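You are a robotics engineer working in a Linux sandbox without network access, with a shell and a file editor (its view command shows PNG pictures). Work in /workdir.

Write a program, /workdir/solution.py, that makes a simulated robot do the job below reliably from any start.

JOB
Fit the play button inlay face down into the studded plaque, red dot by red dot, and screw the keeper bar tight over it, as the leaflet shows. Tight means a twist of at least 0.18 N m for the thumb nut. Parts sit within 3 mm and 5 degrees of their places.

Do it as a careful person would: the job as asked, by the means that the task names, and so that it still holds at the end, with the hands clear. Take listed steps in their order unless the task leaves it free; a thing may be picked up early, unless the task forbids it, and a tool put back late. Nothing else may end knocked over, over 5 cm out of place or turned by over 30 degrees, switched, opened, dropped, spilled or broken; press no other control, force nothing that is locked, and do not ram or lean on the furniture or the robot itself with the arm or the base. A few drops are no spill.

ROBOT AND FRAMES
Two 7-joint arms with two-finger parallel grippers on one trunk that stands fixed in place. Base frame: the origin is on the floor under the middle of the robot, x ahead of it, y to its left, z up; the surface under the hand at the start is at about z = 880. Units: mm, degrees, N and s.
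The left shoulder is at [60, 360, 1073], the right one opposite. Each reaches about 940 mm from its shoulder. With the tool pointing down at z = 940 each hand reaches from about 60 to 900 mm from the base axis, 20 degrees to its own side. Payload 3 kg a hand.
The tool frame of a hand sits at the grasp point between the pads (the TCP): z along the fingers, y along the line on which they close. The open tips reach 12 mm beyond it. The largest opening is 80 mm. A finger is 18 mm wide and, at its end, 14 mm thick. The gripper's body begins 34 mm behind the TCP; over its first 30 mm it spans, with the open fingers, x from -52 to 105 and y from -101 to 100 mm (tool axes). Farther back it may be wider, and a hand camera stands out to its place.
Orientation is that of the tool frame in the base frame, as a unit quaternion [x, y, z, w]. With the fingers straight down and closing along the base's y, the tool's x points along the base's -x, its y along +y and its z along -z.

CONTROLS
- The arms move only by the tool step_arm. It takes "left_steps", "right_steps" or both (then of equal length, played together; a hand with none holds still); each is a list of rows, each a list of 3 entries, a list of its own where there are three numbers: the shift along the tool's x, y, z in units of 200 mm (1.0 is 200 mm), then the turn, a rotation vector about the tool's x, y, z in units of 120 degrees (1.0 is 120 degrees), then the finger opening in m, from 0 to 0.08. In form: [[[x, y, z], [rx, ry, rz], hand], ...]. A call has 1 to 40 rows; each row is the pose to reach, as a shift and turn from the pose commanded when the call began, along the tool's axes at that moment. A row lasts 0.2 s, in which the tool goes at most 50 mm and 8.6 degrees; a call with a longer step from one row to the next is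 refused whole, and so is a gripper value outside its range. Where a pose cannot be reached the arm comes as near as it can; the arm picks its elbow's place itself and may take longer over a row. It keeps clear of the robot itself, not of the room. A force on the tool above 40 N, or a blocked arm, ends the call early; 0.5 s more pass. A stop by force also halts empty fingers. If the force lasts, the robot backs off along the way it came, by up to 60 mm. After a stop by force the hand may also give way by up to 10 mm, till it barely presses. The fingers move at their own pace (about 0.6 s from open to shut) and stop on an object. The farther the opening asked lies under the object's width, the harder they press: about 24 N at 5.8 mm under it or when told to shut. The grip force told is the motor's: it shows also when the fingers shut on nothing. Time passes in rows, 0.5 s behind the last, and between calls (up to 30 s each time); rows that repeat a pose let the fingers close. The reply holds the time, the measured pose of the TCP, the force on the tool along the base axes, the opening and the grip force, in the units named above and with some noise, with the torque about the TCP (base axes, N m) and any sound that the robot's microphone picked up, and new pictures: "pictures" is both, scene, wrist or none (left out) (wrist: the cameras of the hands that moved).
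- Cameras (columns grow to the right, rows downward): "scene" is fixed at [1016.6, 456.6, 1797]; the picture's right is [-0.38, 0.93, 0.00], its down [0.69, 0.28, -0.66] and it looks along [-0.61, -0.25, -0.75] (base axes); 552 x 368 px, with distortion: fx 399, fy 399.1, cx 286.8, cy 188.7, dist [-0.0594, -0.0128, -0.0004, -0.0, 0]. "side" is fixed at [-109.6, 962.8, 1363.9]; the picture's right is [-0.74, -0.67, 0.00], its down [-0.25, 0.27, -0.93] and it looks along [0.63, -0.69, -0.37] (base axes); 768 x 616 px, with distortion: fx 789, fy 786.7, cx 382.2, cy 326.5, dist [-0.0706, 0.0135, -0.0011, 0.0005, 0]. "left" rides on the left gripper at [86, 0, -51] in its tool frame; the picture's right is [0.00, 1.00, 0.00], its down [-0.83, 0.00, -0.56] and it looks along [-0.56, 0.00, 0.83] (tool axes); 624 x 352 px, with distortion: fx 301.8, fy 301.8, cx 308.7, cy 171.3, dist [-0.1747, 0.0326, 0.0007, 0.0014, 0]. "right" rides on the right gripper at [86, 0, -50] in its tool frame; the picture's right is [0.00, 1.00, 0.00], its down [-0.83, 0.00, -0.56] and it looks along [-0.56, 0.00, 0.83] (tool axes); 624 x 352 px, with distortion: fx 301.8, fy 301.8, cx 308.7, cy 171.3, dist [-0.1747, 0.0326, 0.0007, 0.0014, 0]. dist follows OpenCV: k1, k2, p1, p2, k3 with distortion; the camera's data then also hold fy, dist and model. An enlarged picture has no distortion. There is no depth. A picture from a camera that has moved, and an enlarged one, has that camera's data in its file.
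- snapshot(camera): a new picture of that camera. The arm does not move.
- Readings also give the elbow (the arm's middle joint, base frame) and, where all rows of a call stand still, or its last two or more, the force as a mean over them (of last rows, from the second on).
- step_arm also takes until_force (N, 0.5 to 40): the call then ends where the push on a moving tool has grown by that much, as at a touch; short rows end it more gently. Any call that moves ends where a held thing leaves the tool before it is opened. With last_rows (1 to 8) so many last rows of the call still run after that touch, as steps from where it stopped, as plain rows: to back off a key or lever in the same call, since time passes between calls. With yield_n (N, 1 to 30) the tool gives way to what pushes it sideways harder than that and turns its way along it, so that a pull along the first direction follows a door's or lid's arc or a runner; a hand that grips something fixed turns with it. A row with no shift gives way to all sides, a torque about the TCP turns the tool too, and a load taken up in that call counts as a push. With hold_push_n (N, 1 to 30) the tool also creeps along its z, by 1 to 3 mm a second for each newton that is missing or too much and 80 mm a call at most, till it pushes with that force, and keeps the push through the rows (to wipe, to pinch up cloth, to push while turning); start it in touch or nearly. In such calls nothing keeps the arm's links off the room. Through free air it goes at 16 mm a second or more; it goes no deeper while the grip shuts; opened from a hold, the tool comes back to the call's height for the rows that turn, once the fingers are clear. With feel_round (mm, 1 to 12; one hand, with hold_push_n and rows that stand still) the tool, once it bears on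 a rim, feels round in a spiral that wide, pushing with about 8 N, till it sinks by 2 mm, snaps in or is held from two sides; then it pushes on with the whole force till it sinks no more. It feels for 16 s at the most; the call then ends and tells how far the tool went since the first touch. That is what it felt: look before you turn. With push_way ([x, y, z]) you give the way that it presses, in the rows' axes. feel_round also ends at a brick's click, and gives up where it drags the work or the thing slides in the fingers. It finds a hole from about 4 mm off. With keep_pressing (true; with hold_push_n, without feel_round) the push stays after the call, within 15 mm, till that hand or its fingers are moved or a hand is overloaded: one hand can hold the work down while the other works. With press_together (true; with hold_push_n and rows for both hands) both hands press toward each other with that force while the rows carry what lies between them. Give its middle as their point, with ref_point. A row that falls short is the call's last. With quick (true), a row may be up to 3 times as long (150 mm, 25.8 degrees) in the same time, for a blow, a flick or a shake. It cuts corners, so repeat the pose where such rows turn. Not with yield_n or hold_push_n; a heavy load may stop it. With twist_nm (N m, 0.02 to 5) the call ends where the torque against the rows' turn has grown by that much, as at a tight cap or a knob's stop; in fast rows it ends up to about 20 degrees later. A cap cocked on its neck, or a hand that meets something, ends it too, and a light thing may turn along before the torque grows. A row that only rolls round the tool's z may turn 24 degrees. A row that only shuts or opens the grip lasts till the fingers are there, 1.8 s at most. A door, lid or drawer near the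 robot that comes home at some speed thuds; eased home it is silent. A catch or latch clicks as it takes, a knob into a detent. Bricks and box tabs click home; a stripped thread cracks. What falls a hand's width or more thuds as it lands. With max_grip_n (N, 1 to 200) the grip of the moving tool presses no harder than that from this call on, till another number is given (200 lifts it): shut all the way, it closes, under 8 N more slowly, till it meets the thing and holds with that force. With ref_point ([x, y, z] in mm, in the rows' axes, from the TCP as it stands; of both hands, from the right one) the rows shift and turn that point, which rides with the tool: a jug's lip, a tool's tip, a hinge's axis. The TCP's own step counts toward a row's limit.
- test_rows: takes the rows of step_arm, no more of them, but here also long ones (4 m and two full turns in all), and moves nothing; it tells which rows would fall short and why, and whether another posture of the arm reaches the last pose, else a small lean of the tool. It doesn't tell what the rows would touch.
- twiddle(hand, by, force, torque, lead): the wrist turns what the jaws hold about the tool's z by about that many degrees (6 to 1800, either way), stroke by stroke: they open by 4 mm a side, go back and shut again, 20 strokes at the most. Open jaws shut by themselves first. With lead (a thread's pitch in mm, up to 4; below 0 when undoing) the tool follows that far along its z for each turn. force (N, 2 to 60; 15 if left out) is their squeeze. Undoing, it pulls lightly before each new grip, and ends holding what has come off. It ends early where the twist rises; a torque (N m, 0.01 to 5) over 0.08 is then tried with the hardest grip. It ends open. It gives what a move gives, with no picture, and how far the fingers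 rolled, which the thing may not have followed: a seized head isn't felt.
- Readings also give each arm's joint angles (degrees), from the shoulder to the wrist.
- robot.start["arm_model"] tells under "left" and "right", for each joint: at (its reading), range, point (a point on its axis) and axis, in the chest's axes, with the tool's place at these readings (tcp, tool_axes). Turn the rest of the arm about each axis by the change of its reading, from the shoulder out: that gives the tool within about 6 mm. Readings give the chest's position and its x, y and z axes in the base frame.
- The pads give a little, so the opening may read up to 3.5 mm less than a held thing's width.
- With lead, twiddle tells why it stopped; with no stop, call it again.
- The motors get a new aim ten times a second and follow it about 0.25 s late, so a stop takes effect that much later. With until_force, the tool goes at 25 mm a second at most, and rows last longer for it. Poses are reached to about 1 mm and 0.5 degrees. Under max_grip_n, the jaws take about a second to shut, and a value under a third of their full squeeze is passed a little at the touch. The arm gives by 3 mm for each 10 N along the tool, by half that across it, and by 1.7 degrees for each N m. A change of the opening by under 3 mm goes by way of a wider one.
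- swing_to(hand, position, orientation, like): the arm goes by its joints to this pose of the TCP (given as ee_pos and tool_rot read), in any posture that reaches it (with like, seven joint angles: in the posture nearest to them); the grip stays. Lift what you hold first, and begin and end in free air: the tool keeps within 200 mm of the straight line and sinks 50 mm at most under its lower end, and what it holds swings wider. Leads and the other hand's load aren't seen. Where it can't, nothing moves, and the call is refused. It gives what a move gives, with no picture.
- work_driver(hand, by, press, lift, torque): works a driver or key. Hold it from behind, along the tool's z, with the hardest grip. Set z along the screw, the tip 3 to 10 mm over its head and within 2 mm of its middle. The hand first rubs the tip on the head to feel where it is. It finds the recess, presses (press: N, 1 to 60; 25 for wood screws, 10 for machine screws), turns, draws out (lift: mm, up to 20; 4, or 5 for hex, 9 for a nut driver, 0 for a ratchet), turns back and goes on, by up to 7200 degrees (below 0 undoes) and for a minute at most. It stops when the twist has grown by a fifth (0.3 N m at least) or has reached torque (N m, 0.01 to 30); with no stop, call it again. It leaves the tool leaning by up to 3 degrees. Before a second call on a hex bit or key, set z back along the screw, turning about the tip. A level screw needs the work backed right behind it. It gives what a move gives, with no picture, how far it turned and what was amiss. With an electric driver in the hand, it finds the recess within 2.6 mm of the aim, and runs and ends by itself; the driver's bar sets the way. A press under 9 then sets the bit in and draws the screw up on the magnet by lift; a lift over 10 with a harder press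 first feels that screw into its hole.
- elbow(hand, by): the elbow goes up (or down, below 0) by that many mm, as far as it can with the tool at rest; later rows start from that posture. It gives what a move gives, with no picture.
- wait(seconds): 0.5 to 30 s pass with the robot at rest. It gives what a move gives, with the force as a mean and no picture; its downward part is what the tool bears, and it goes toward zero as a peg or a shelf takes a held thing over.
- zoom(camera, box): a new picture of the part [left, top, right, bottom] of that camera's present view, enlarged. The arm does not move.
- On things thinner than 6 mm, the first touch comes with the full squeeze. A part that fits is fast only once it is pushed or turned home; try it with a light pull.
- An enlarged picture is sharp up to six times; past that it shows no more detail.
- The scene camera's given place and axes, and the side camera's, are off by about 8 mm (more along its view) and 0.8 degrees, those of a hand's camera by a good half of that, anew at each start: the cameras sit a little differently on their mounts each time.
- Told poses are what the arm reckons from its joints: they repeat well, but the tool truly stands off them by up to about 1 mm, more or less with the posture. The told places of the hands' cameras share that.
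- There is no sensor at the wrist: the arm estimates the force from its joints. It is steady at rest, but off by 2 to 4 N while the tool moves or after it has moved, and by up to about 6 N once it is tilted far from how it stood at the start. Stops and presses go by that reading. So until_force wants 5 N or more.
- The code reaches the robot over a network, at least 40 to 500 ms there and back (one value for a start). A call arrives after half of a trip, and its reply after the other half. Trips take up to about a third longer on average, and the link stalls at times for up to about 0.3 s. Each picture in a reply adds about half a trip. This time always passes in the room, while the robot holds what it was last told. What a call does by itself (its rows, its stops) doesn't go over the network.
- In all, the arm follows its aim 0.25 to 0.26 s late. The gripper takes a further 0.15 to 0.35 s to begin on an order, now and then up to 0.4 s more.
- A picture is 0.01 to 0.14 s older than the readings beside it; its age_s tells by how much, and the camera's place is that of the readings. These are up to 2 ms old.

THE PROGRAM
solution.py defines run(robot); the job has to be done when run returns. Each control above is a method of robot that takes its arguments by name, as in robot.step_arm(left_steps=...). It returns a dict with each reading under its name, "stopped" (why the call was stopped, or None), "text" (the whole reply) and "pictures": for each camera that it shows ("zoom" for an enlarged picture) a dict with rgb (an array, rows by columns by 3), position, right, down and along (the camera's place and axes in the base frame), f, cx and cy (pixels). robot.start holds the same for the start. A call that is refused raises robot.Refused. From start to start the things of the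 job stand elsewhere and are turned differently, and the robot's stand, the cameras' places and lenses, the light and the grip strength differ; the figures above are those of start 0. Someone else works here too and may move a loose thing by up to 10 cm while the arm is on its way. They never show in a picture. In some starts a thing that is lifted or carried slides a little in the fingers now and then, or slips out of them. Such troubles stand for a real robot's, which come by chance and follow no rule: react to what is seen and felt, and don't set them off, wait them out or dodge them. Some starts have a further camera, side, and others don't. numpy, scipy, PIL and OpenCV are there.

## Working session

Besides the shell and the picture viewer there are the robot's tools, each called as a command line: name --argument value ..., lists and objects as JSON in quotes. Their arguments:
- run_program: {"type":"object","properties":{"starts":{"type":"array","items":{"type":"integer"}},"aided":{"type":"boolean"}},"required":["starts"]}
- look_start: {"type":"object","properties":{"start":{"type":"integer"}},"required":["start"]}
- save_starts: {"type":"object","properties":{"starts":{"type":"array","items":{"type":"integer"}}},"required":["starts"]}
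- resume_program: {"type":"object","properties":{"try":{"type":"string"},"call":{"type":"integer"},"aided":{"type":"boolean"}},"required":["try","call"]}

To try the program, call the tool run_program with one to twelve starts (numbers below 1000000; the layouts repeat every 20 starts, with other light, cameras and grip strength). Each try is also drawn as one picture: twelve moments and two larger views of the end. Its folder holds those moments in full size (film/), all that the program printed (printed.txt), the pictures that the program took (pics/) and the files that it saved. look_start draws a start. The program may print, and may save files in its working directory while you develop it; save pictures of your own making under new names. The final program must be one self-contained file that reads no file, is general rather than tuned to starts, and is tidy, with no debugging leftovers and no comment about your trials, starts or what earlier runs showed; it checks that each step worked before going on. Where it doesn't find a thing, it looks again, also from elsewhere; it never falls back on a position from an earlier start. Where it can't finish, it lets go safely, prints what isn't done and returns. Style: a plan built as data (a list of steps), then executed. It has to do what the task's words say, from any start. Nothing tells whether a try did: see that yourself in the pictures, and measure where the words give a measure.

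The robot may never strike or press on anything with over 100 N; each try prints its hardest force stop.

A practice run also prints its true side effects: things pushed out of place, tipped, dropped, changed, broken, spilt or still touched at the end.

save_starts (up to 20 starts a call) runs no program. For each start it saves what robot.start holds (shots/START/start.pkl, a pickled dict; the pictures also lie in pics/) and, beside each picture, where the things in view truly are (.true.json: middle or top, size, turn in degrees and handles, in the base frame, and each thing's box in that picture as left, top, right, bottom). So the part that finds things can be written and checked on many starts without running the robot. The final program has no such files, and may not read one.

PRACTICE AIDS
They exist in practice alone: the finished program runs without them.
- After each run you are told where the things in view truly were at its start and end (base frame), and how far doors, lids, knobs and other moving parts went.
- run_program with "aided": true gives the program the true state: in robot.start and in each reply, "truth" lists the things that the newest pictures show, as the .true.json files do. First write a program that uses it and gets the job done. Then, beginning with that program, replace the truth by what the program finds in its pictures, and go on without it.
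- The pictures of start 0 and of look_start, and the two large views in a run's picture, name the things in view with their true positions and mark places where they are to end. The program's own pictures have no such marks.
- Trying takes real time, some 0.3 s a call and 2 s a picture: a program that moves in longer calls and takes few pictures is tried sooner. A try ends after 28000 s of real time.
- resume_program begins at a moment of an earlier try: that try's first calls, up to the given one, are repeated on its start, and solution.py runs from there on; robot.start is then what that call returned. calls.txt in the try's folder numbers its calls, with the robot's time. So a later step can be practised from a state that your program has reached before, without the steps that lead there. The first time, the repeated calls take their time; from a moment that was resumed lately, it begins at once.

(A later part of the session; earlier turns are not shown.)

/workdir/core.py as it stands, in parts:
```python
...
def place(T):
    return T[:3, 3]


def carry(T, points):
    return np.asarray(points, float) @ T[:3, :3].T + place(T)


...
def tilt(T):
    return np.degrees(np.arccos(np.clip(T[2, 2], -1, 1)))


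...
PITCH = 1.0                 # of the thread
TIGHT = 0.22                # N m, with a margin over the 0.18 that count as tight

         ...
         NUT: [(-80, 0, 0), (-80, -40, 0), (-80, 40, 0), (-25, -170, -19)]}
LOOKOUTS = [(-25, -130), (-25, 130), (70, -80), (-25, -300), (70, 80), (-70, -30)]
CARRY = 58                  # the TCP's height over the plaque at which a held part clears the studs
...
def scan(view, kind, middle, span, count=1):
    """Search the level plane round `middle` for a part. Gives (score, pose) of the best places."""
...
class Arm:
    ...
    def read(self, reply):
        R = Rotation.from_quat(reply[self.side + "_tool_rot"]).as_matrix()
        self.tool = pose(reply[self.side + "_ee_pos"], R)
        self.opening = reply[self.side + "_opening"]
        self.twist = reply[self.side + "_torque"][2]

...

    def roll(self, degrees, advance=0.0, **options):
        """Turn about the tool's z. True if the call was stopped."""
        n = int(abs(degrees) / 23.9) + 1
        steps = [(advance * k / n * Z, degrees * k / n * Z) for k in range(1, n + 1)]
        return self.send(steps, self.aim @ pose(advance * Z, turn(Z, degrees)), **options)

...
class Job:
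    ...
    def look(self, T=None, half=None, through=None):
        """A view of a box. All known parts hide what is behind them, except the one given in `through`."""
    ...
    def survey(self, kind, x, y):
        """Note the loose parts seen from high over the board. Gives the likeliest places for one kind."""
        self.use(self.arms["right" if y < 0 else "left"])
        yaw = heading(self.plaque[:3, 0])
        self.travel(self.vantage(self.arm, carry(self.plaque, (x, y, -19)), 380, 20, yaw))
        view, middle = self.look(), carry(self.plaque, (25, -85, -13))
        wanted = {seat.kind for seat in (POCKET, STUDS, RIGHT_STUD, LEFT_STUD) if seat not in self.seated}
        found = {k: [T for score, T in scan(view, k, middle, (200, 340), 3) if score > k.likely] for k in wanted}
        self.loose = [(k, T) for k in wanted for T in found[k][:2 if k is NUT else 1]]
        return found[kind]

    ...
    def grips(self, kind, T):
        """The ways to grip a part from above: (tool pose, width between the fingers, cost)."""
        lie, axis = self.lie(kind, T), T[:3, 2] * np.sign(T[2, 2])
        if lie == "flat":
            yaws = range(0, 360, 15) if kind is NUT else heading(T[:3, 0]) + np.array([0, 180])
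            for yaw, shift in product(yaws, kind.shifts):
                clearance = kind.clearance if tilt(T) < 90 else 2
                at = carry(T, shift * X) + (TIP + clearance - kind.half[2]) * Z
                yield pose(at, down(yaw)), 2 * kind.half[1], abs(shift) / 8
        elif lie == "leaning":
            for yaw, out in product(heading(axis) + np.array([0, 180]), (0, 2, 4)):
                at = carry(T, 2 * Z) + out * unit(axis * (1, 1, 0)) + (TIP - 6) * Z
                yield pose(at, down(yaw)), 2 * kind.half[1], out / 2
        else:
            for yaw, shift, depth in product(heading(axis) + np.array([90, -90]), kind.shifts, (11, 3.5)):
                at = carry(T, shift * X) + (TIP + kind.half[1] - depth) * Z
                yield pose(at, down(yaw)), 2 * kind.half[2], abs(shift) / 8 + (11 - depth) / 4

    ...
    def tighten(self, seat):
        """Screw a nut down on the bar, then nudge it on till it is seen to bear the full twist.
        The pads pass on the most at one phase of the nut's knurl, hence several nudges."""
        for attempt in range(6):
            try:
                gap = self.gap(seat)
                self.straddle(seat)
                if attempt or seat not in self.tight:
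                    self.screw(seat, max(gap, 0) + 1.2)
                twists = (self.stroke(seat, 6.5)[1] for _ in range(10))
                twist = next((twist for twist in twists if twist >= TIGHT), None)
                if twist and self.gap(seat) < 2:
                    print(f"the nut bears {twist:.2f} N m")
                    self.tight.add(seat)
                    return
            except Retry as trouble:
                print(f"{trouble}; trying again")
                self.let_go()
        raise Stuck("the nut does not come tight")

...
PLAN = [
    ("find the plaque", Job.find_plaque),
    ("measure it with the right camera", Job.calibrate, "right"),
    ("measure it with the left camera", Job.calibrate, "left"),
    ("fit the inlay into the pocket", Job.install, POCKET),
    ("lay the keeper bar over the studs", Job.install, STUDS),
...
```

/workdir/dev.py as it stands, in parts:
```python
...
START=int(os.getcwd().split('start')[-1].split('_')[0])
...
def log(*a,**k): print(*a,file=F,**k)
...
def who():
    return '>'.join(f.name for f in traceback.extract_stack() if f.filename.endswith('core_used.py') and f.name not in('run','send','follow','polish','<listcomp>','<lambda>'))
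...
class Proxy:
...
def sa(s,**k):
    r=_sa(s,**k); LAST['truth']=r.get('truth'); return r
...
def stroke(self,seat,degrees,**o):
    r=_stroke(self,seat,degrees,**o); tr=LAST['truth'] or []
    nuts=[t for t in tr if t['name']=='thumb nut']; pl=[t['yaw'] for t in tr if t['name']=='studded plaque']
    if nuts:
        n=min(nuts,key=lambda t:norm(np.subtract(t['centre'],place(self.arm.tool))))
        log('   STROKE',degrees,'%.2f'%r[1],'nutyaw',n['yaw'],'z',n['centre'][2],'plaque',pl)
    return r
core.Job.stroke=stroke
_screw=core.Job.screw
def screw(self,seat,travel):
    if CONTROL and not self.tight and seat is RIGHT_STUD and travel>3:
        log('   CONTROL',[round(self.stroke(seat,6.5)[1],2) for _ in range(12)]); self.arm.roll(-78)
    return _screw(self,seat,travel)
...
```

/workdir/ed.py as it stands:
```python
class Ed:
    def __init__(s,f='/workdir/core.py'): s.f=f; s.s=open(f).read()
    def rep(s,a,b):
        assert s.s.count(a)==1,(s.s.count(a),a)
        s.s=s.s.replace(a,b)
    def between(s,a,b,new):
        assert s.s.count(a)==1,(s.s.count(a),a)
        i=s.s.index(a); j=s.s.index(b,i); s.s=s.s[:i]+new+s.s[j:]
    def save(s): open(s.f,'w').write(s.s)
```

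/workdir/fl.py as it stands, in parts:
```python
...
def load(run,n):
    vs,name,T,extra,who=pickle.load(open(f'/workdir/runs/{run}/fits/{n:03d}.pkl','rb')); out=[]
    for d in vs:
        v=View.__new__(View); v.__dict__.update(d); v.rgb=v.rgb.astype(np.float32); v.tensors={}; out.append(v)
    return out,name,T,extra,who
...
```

```bash
cd /workdir; ./LL runs/015_start71 205 275 | grep -v scan | cut -c1-170 | head -70
```

```text
104 find>inspect>tr r 208.8 [553.5, -264.2, 1002] yaw 90 tl 16 Fz -1.1 op 32.2 0.0 ['head pan, tilt: [-5.8, 47.3]']
   TRUE [('nut', [486, -307, 886], -126, 0), ('nut', [556, -320, 886], 108, 180)]
106 find>inspect>tr r 211.3 [557.3, -316.1, 1014.2] yaw 90 tl 8 Fz 0.6 op 32.2 0.1 ['head pan, tilt: [-5.8, 47.3]']
   FIT26 c107 find>inspect nut [ 556.4 -320.   885.9] yaw 135.1 tilt 179.1 q 0.86 s 104
   FIT27 c107 find>inspect nut [ 556.4 -319.8  881.8] yaw 135.2 tilt 1.6 q 0.66 s 57
108 pick>tr r 218.2 [556, -319, 978.2] yaw -68 tl 1 Fz 0.3 op 37.0 0.1 ['head pan, tilt: [-5.8, 47.3]']
109 pick>tr r 219.9 [555.4, -319.8, 973.2] yaw -90 tl 0 Fz -0.7 op 37.0 0.0 ['head pan, tilt: [-5.8, 47.3]']
110 pick>feel r 223.5 [555.8, -319.9, 911.2] yaw -90 tl 0 Fz -0.2 op 37.0 0.1 ['head pan, tilt: [-5.8, 47.3]']
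   FIT28 c111 pick>confirm nut [ 556.5 -320.1  886.1] yaw 135.2 tilt 179.6 q 0.83 s 53
112 pick>settle>move r 225.6 [555.8, -319.8, 911.2] yaw -90 tl 0 Fz 0 op 37.0 0.1 ['head pan, tilt: [-5.8, 47.3]']
113 pick>feel r 228.2 [555.9, -320.1, 894.7] yaw -90 tl 0 Fz -0.3 op 37.0 0.0 ['head pan, tilt: [-5.8, 47.3]']
   FIT29 c114 pick>confirm nut [ 556.5 -320.4  886.3] yaw 135.2 tilt 179.9 q 0.82 s 52
115 pick>take>fingers r 230.6 [555.9, -320, 894.5] yaw -90 tl 0 Fz -0.6 op 24.9 34.3 ['head pan, tilt: [-5.8, 47.3]']
116 pick>move r 232.1 [555.7, -320.2, 906.7] yaw -90 tl 0 Fz -0.3 op 24.9 34.4 ['head pan, tilt: [-5.8, 47.3]']
117 pick>tr r 233.9 [555.3, -319.9, 972.9] yaw -90 tl 0 Fz 0.2 op 0.0 25.8 ['head pan, tilt: [-5.8, 47.3]']
## the nut left the fingers; trying again
118 let_go>fingers r 235.2 [555.4, -319.9, 972.7] yaw -90 tl 0 Fz 0 op 10.1 0.0 ['head pan, tilt: [-5.8, 47.3]']
119 let_go r 236.3 [555.4, -319.9, 972.8] yaw -90 tl 0 Fz -0.5 op 10.1 0.0 ['head pan, tilt: [-5.8, 47.3]']
120 find>survey>tr r 240.3 [552.6, -160.5, 1197.8] yaw -0 tl 20 Fz -0.8 op 10.1 0.1 ['head pan, tilt: [-5.8, 47.3]']
   TRUE [('nut', [486, -307, 886], -126, 0), ('nut', [556, -320, 886], 116, 180)]
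122 find>inspect>tr r 245.3 [553.4, -264.7, 1002.7] yaw 90 tl 16 Fz -0.7 op 10.1 0.1 ['head pan, tilt: [-5.8, 47.3]']
124 find>inspect>tr r 247.6 [555.2, -316.2, 1014.4] yaw 90 tl 8 Fz 0 op 10.1 0.0 ['head pan, tilt: [-5.8, 47.3]']
   FIT30 c125 find>inspect nut [ 556.  -319.7  886.1] yaw -45.1 tilt 179.0 q 0.85 s 105
   FIT31 c125 find>inspect nut [ 556.1 -319.6  882. ] yaw -45.1 tilt 1.6 q 0.65 s 57
126 pick>tr r 254.9 [555.2, -319.2, 978] yaw -68 tl 1 Fz 0.8 op 38.1 0.0 ['head pan, tilt: [-5.8, 47.3]']
127 pick>tr r 256.6 [555.3, -319.6, 972.8] yaw -90 tl 0 Fz -0.5 op 38.1 0.0 ['head pan, tilt: [-5.8, 47.3]']
128 pick>feel r 260.1 [555.2, -319.7, 911.8] yaw -90 tl 0 Fz -0.2 op 38.1 0.1 ['head pan, tilt: [-5.8, 47.3]']
   FIT32 c129 pick>confirm nut [ 555.9 -319.5  886.2] yaw -45.1 tilt 179.4 q 0.85 s 55
130 pick>settle>move r 262.4 [555.3, -319.7, 911.9] yaw -90 tl 0 Fz -0.5 op 38.1 0.0 ['head pan, tilt: [-5.8, 47.3]']
131 pick>feel r 265.0 [555.4, -320, 894.8] yaw -90 tl 0 Fz -0.4 op 38.1 0.0 ['head pan, tilt: [-5.8, 47.3]']
   FIT33 c132 pick>confirm nut [ 556.3 -320.1  886.3] yaw -45.1 tilt 179.7 q 0.83 s 53
133 pick>take>fingers r 267.2 [555.3, -319.9, 894.8] yaw -90 tl 0 Fz -0.7 op 24.6 34.3 ['head pan, tilt: [-5.8, 47.3]']
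134 pick>move r 268.8 [555, -319.7, 906.7] yaw -90 tl 0 Fz -1.6 op 24.6 33.9 ['head pan, tilt: [-5.8, 47.3]']
135 pick>tr r 270.5 [554.5, -319.6, 973.3] yaw -90 tl 0 Fz -1 op 0.0 26.0 ['head pan, tilt: [-5.8, 47.3]']
## the nut left the fingers; trying again
136 let_go>fingers r 272.0 [554.6, -319.5, 973] yaw -90 tl 0 Fz -1.4 op 10.1 0.1 ['head pan, tilt: [-5.8, 47.3]']
137 let_go r 273.1 [554.5, -319.5, 973] yaw -90 tl 0 Fz -1.4 op 10.1 0.1 ['head pan, tilt: [-5.8, 47.3]']
```

```bash
cd /workdir; ./LL runs/015_start71 50 600 | sed -E "s/ \['head pan[^]]*\]'\]//" | grep -E "pick>take|pick>move|pick>tr .* op (0|2[0-6]|5[0-5]|19|9)\.|measure_load|##|turn_over>take" | cut -c1-150; for s in 57 59 60 61 64 67 69 70 72 74; do grep -c "left the fingers" runs/015_start$s/dbg.txt; done | xargs; grep -h "left the fingers" runs/01[0-4]*/dbg.txt | sort | uniq -c; grep -l "left the fingers" runs/0*/dbg.txt | xargs
```

```text
31 pick>take>fingers l 67.1 [505, 145.1, 917] yaw -90 tl 0 Fz 2.3 op 53.2 33.2
32 pick>move l 68.6 [504.9, 145.1, 928.9] yaw -90 tl 0 Fz -1.4 op 53.2 33.9
33 pick>tr l 70.2 [504.8, 145.3, 972.1] yaw -90 tl 0 Fz -0.2 op 53.2 33.9
   FIT8 c34 measure_load inlay [504.8 145.  963.2] yaw 89.6 tilt 0.1 q 0.83 s 64
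   FIT9 c36 insert>measure_load inlay [530.4 -30.3 963.3] yaw 89.7 tilt 0.3 q 0.83 s 65
## done: fit the inlay into the pocket
62 pick>tr r 131.5 [388.2, -204.9, 971.1] yaw 90 tl 0 Fz 0.3 op 21.0 0.0
68 pick>take>fingers r 141.7 [387.8, -204.7, 907.5] yaw 90 tl 0 Fz 4.4 op 7.8 33.7
69 pick>move r 143.2 [387.9, -204.6, 917.9] yaw 90 tl 0 Fz 1.3 op 7.8 34.0
   FIT17 c71 measure_load keeper bar [ 387.5 -204.6  953.3] yaw 89.8 tilt 90.1 q 0.78 s 29
89 pick>take>fingers r 181.1 [465.2, -31.3, 928] yaw 89 tl 0 Fz -0.1 op 19.0 34.0
90 pick>move r 182.6 [465.2, -31, 940.1] yaw 89 tl 0 Fz -0.2 op 19.0 34.5
91 pick>tr r 184.2 [464.9, -31.5, 971.7] yaw 89 tl 0 Fz -1.1 op 19.0 34.1
   FIT21 c92 measure_load keeper bar [464.6 -31.6 961.7] yaw 88.7 tilt 0.2 q 0.80 s 40
   FIT22 c94 insert>measure_load keeper bar [530.6 -30.8 961.5] yaw 89.3 tilt 0.3 q 0.81 s 41
## done: lay the keeper bar over the studs
115 pick>take>fingers r 230.6 [555.9, -320, 894.5] yaw -90 tl 0 Fz -0.6 op 24.9 34.3
116 pick>move r 232.1 [555.7, -320.2, 906.7] yaw -90 tl 0 Fz -0.3 op 24.9 34.4
117 pick>tr r 233.9 [555.3, -319.9, 972.9] yaw -90 tl 0 Fz 0.2 op 0.0 25.8
## the nut left the fingers; trying again
133 pick>take>fingers r 267.2 [555.3, -319.9, 894.8] yaw -90 tl 0 Fz -0.7 op 24.6 34.3
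134 pick>move r 268.8 [555, -319.7, 906.7] yaw -90 tl 0 Fz -1.6 op 24.6 33.9
135 pick>tr r 270.5 [554.5, -319.6, 973.3] yaw -90 tl 0 Fz -1 op 0.0 26.0
## the nut left the fingers; trying again
152 pick>take>fingers r 304.6 [555, -319.5, 894.4] yaw -90 tl 0 Fz 0.3 op 24.1 34.4
153 pick>move r 306.1 [554.7, -319.7, 906.2] yaw -90 tl 0 Fz -0.5 op 24.1 34.1
154 pick>tr r 307.9 [554.5, -319.4, 972.8] yaw -90 tl 0 Fz -1.1 op 0.0 26.6
## the nut left the fingers; trying again
170 pick>take>fingers r 340.7 [559.8, -319.4, 894.7] yaw -90 tl 0 Fz 0.5 op 24.1 33.9
171 pick>move r 342.2 [559.6, -319.4, 906.5] yaw -90 tl 0 Fz -1.8 op 24.1 33.8
172 pick>tr r 343.8 [559.5, -319.6, 972.4] yaw -90 tl 0 Fz -2.6 op 24.1 34.0
   FIT42 c173 measure_load nut [ 559.8 -321.   963.7] yaw 89.7 tilt 178.9 q 0.84 s 51
## the nut left the fingers; trying again
189 pick>take>fingers r 376.6 [541.4, -318.6, 893.5] yaw -90 tl 0 Fz 0.3 op 24.9 34.6
190 pick>move r 378.2 [541.4, -318.6, 905.5] yaw -90 tl 0 Fz -1.1 op 24.9 34.1
191 pick>tr r 379.9 [540.8, -318.7, 970.5] yaw -90 tl 0 Fz -0.1 op 24.9 33.7
   FIT47 c192 measure_load nut [ 541.1 -317.7  962.8] yaw -90.2 tilt 0.6 q 0.77 s 34
   FIT48 c195 insert>measure_load nut [531.2 -87.3 962.2] yaw 89.0 tilt 0.9 q 0.74 s 33
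   FIT50 c202 insert>measure_load nut [532.2 -88.  963.7] yaw 89.5 tilt 0.6 q 0.75 s 33
## done: put a nut on the right stud
## done: run the right nut down
260 pick>take>fingers r 523.5 [486.6, -309.4, 894.5] yaw -90 tl 0 Fz -0.6 op 24.1 34.1
261 pick>move r 524.9 [486.4, -309.4, 906.8] yaw -90 tl 0 Fz -0.5 op 24.1 34.0
262 pick>tr r 527.1 [487, -309.2, 972.4] yaw -90 tl 0 Fz 0 op 0.0 24.4 ['head pan, tilt: [-5.8, 47.3]', 'ST 4  the held thing left the tool; the comma
## the nut left the fingers; trying again
277 pick>take>fingers r 557.7 [491.4, -304.9, 895.9] yaw -90 tl 0 Fz -1.7 op 24.9 34.3
278 pick>move r 559.3 [491.5, -305.1, 907.7] yaw -90 tl 0 Fz 0.1 op 24.9 34.2
279 pick>tr r 561.0 [491.2, -304.8, 972.2] yaw -90 tl 0 Fz -1.3 op 24.9 34.5
   FIT66 c280 measure_load nut [ 491.5 -305.   962.2] yaw -89.8 tilt 0.2 q 0.81 s 37
   FIT67 c283 insert>measure_load nut [532.6  24.6 962.5] yaw 89.4 tilt 0.5 q 0.77 s 35
## done: put a nut on the left stud
0 0 0 0 0 0 0 0 0 0
      1 ## the keeper bar left the fingers; trying again
      3 ## the thumb nut left the fingers; trying again
runs/012_start11/dbg.txt runs/014_start52/dbg.txt runs/015_start71/dbg.txt
```

```bash
cd /workdir; grep -E "^(117|135|154|172|174|175|176|262) " runs/015_start71/dbg.txt | cut -c1-330; grep TRUE runs/015_start71/dbg.txt | sed -E "s/\('(lay|bar)', \[[^]]*\][^)]*\),? ?//g; s/\.0//g" | uniq | sed -n 1,24p | cut -c1-120; grep -B1 "left the fingers" runs/012_start11/dbg.txt runs/014_start52/dbg.txt | cut -c1-260; ls runs/015_start71; sed -n 172,178p runs/015_start71/calls.txt | cut -c1-200
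```

```text
117 install>pick>travel>move r 233.9 [555.3, -319.9, 972.9] yaw -90 tl 0 F [0.2, -0.1, 0.2] Tz -0.08 op 0.0 25.8 j7 95 ['head pan, tilt: [-5.8, 47.3]'] lag [-1.2  0.2  0.9]
135 install>pick>travel>move r 270.5 [554.5, -319.6, 973.3] yaw -90 tl 0 F [1.4, -0.7, -1.0] Tz -0.12 op 0.0 26.0 j7 95 ['head pan, tilt: [-5.8, 47.3]'] lag [-1.4 -0.1  1.3]
154 install>pick>travel>move r 307.9 [554.5, -319.4, 972.8] yaw -90 tl 0 F [-0.9, 0.1, -1.1] Tz 0.02 op 0.0 26.6 j7 95 ['head pan, tilt: [-5.8, 47.3]'] lag [-1.1 -0.1  0.8]
172 install>pick>travel>move r 343.8 [559.5, -319.6, 972.4] yaw -90 tl 0 F [0.1, -0.1, -2.6] Tz -0.08 op 24.1 34.0 j7 95 ['head pan, tilt: [-5.8, 47.3]'] lag [-1.1 -0.1  0.4]
174 install>turn_over>travel>move r 347.2 [511.3, -255.0, 1090.9] yaw -43 tl 1 F [-1.0, 0.8, -0.2] Tz -0.11 op 0.0 26.1 j7 56 ['head pan, tilt: [-5.8, 47.3]', 'heard: thud', 'stopped in row 8 (right hand): the held thing left the tool; the commanded pose is now the measured one'] lag [0. 0. 0.]
175 install>let_go>fingers r 348.8 [512.0, -255.7, 1088.9] yaw -43 tl 0 F [-0.1, 0.9, -0.3] Tz 0.01 op 10.1 0.0 j7 56 ['head pan, tilt: [-5.8, 47.3]'] lag [ 0.7 -0.7 -2. ]
176 install>let_go r 349.9 [512.0, -255.7, 1088.9] yaw -43 tl 0 F [0.1, 0.8, 0.1] Tz 0.0 op 10.1 0.1 j7 56 ['head pan, tilt: [-5.8, 47.3]'] lag [ 0.7 -0.7 -2. ]
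262 install>pick>travel>move r 527.1 [487.0, -309.2, 972.4] yaw -90 tl 0 F [-0.4, -1.7, 0.0] Tz -0.01 op 0.0 24.4 j7 91 ['head pan, tilt: [-5.8, 47.3]', 'stopped in row 4 (right hand): the held thing left the tool; the commanded pose is now the measured one'] lag [0. 0. 0.]
   TRUE [('nut', [486, -307, 886], -126, 0), ('nut', [556, -320, 886], 108, 180)]
   TRUE [('nut', [486, -307, 886], -126, 0), ('nut', [556, -320, 886], 116, 180)]
   TRUE [('nut', [486, -307, 886], -126, 0), ('nut', [554, -320, 886], 130, 180)]
   TRUE [('nut', [486, -307, 886], -126, 0), ('nut', [560, -320, 886], 122, 180)]
   TRUE [('nut', [486, -307, 886], -126, 0), ('nut', [559, -320, 964], 124, 180)]
   TRUE [('nut', [486, -307, 886], -126, 0), ('nut', [541, -317, 886], -141, 0)]
   TRUE [('nut', [486, -307, 886], -126, 0), ('nut', [541, -317, 963], -141, 0)]
   TRUE [('nut', [486, -307, 886], -126, 0), ('nut', [531, -88, 963], 38, 1)]
   TRUE [('nut', [486, -307, 886], -126, 0), ('nut', [532, -89, 965], 38, 0)]
   TRUE [('nut', [486, -307, 886], -126, 0), ('nut', [530, -88, 937], 38, 0)]
   TRUE [('nut', [486, -307, 886], -126, 0), ('nut', [531, -88, 932], 119, 0)]
   TRUE [('nut', [491, -305, 886], -109, 0), ('nut', [531, -88, 932], 119, 0)]
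   TRUE [('nut', [491, -304, 963], -109, 0), ('nut', [531, -88, 932], 119, 0)]
   TRUE [('nut', [532, 25, 963], 64, 0), ('nut', [531, -88, 932], 119, 0)]
   TRUE [('nut', [531, 26, 937], 64, 0), ('nut', [531, -88, 932], 119, 0)]
   TRUE [('nut', [531, 26, 931], -80, 0), ('nut', [530, -88, 932], 118, 0)]
   TRUE [('nut', [531, 26, 931], -79, 0), ('nut', [530, -88, 931], 42, 0)]
runs/012_start11/dbg.txt-123 install>pick>travel>move r 216.5 [554.9, -319.8, 971.8] yaw -90 tl 0 F [-1.4, 0.3, -1.3] Tz 0.13 op 0.0 18.3 j7 95  lag [-0.2  0.3 -0.7]
runs/012_start11/dbg.txt:## the thumb nut left the fingers; trying again
--
runs/012_start11/dbg.txt-139 install>pick>move r 243.8 [554.6, -320.3, 907.9] yaw -90 tl 0 F [-0.6, -0.2, -1.4] Tz -0.03 op 0.0 19.7 j7 93  lag [ 0.4  0.3 -0.4]
runs/012_start11/dbg.txt:## the thumb nut left the fingers; trying again
--
runs/014_start52/dbg.txt-64 install>insert>travel>move r 103.7 [641.8, -49.0, 973.1] yaw 126 tl 1 F [0.9, -2.7, 0.1] Tz 0.05 op 0.0 14.7 j7 -89 ['stopped in row 12 (right hand): the held thing left the tool; the commanded pose is now the measured one'] lag [0.
runs/014_start52/dbg.txt:## the keeper bar left the fingers; trying again
--
runs/014_start52/dbg.txt-127 install>pick>travel>move r 201.0 [708.2, -100.7, 972.6] yaw 135 tl 0 F [0.1, -0.8, 1.3] Tz 0.03 op 6.1 0.0 j7 -105  lag [-0.2 -1.4  0.4]
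runs/014_start52/dbg.txt:## the thumb nut left the fingers; trying again
__pycache__
calls.txt
core_used.py
dbg.txt
film
film.png
fits
pics
printed.txt
solution.py
172 343.8 s step_arm
173 344.3 s zoom
174 347.2 s step_arm
175 348.8 s step_arm
176 349.9 s step_arm
177 352.7 s step_arm
178 353.1 s snapshot
```

```bash
cd /workdir; cat > e1.py <<'E'
from ed import Ed
e=Ed()
e.rep('''    def roll(self, degrees, advance=0.0, **options):
        """Turn about the tool's z. True if the call was stopped."""
        n = int(abs(degrees) / 23.9) + 1''','''    def roll(self, degrees, advance=0.0, step=23.9, **options):
        """Turn about the tool's z, in rows of `step` degrees. True if the call was stopped."""
        n = int(abs(degrees) / step) + 1''')
e.rep('''        """Screw a nut down on the bar, then nudge it on till it is seen to bear the full twist.
        The pads pass on the most at one phase of the nut's knurl, hence several nudges."""''','''        """Screw a nut down on the bar, give it a slow last turn, and nudge it till it is felt to bear the
        full twist. The pads pass on the most at one phase of the nut's knurl, hence several nudges."""''')
e.rep('''                    self.screw(seat, max(gap, 0) + 1.2)
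''','''                    self.screw(seat, max(gap, 0) + 2)
                    self.stroke(seat, 100, step=7)
''')
e.rep("TIGHT = 0.22 ","TIGHT = 0.21 ")
e.rep("clearance = kind.clearance if tilt(T) < 90 else 2","clearance = kind.clearance if tilt(T) < 90 else 1")
e.rep('''        found = {k: [T for score, T in scan(view, k, middle, (200, 340), 3) if score > k.likely] for k in wanted}
''','''        found = {}
        for k in wanted:
            spots = sorted((spot for at, span in LEVELS for spot in scan(view, k, carry(self.plaque, at), span, 3)),
                           key=lambda spot: -spot[0])
            found[k] = []
            for score, T in spots:
                if score > k.likely and all(norm(place(T) - place(P)) > 40 for P in found[k]):
                    found[k].append(T)
''')
e.rep("        view, middle = self.look(), carry(self.plaque, (25, -85, -13))\n","        view = self.look()\n")
e.rep("LOOKOUTS = [","LEVELS = [((25, -85, -13), (200, 340)), ((-25, 0, 12), (100, 90))]        # to search: the board, the plaque\nLOOKOUTS = [")
e.save()
s=open('dev.py').read()
s=s[:s.index('_screw=core.Job.screw')]
s+='''
# ---- drop injection: start -> (kind, where, fraction, number of plan steps to run)
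import json
DROPS=json.load(open('/workdir/drops.json')); DROP=DROPS.get(str(START)); JOB=[None]
_init=core.Job.__init__
def init(self,r): _init(self,r); JOB[0]=self
core.Job.__init__=init
if DROP:
    todo=[list(d) for d in DROP[1:]]; core.PLAN[:]=core.PLAN[:DROP[0]]
    def sa2(s,**k):
        arm=JOB[0].arm; key=arm.side+'_steps'
        if todo and arm.load and arm.load.name.endswith(todo[0][0]) and todo[0][1] in who() and key in k and len(k[key])>2:
            rows=k[key]; n=min(int(todo.pop(0)[2]*len(rows)),len(rows)-1); rows+=[list(rows[-1]) for _ in range(max(0,n+8-len(rows)))]
            for r in rows[n:n+4]: r[2]=(arm.opening+8)/1000
            log('   DROP at row',n); NOTES.append('drop '+arm.load.name)
        return sa(s,**k)
    Proxy.step_arm=sa2
'''
open('dev.py','w').write(s)
import json
I='insert>travel';P='pick>travel'
json.dump({'80':[4,['inlay',P,0.3]],'82':[4,['inlay',I,0.3]],'83':[4,['inlay',I,0.5]],'85':[4,['inlay',I,0.65]],'86':[4,['inlay',I,0.8]],'88':[4,['inlay',I,1]],
 '93':[5,['bar',I,0.7]],'95':[5,['bar',I,0.85]],'96':[6,['nut',I,0.8]],'97':[6,['nut',I,1]]},open('drops.json','w'))
E
python e1.py; python -c "import core"; for d in runs/01[45]*; do echo -n "$(grep -m1 TRUE $d/dbg.txt | grep -o "'lay', \[[^]]*\]" | tr -d " '") $(grep -m1 'pick>confirm play' $d/dbg.txt | grep -o '\[.*\]') ; "; done | tr -s ' ' | cut -c1-1300
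```

```text
lay,[555.0,145.0,908.0] ; lay,[505.0,95.0,908.0] ; lay,[505.0,195.0,908.0] ; lay,[655.0,195.0,908.0] ; lay,[655.0,145.0,908.0] ; lay,[605.0,145.0,908.0] ; lay,[505.0,245.0,908.0] ; lay,[455.0,245.0,908.0] ; lay,[605.0,195.0,908.0] ; lay,[505.0,145.0,908.0] ; lay,[605.0,245.0,908.0] ; lay,[605.0,95.0,908.0] ; lay,[555.0,95.0,908.0] ; lay,[555.0,245.0,908.0] ; lay,[605.0,145.0,908.0] ; lay,[555.0,195.0,908.0] ; lay,[505.0,195.0,908.0] ; lay,[555.0,195.0,908.0] ; lay,[655.0,145.0,908.0] ; lay,[505.0,245.0,908.0] ; lay,[455.0,245.0,908.0] ; lay,[505.0,145.0,908.0] ; lay,[605.0,195.0,908.0] ; lay,[655.0,145.0,908.0] ; 
```

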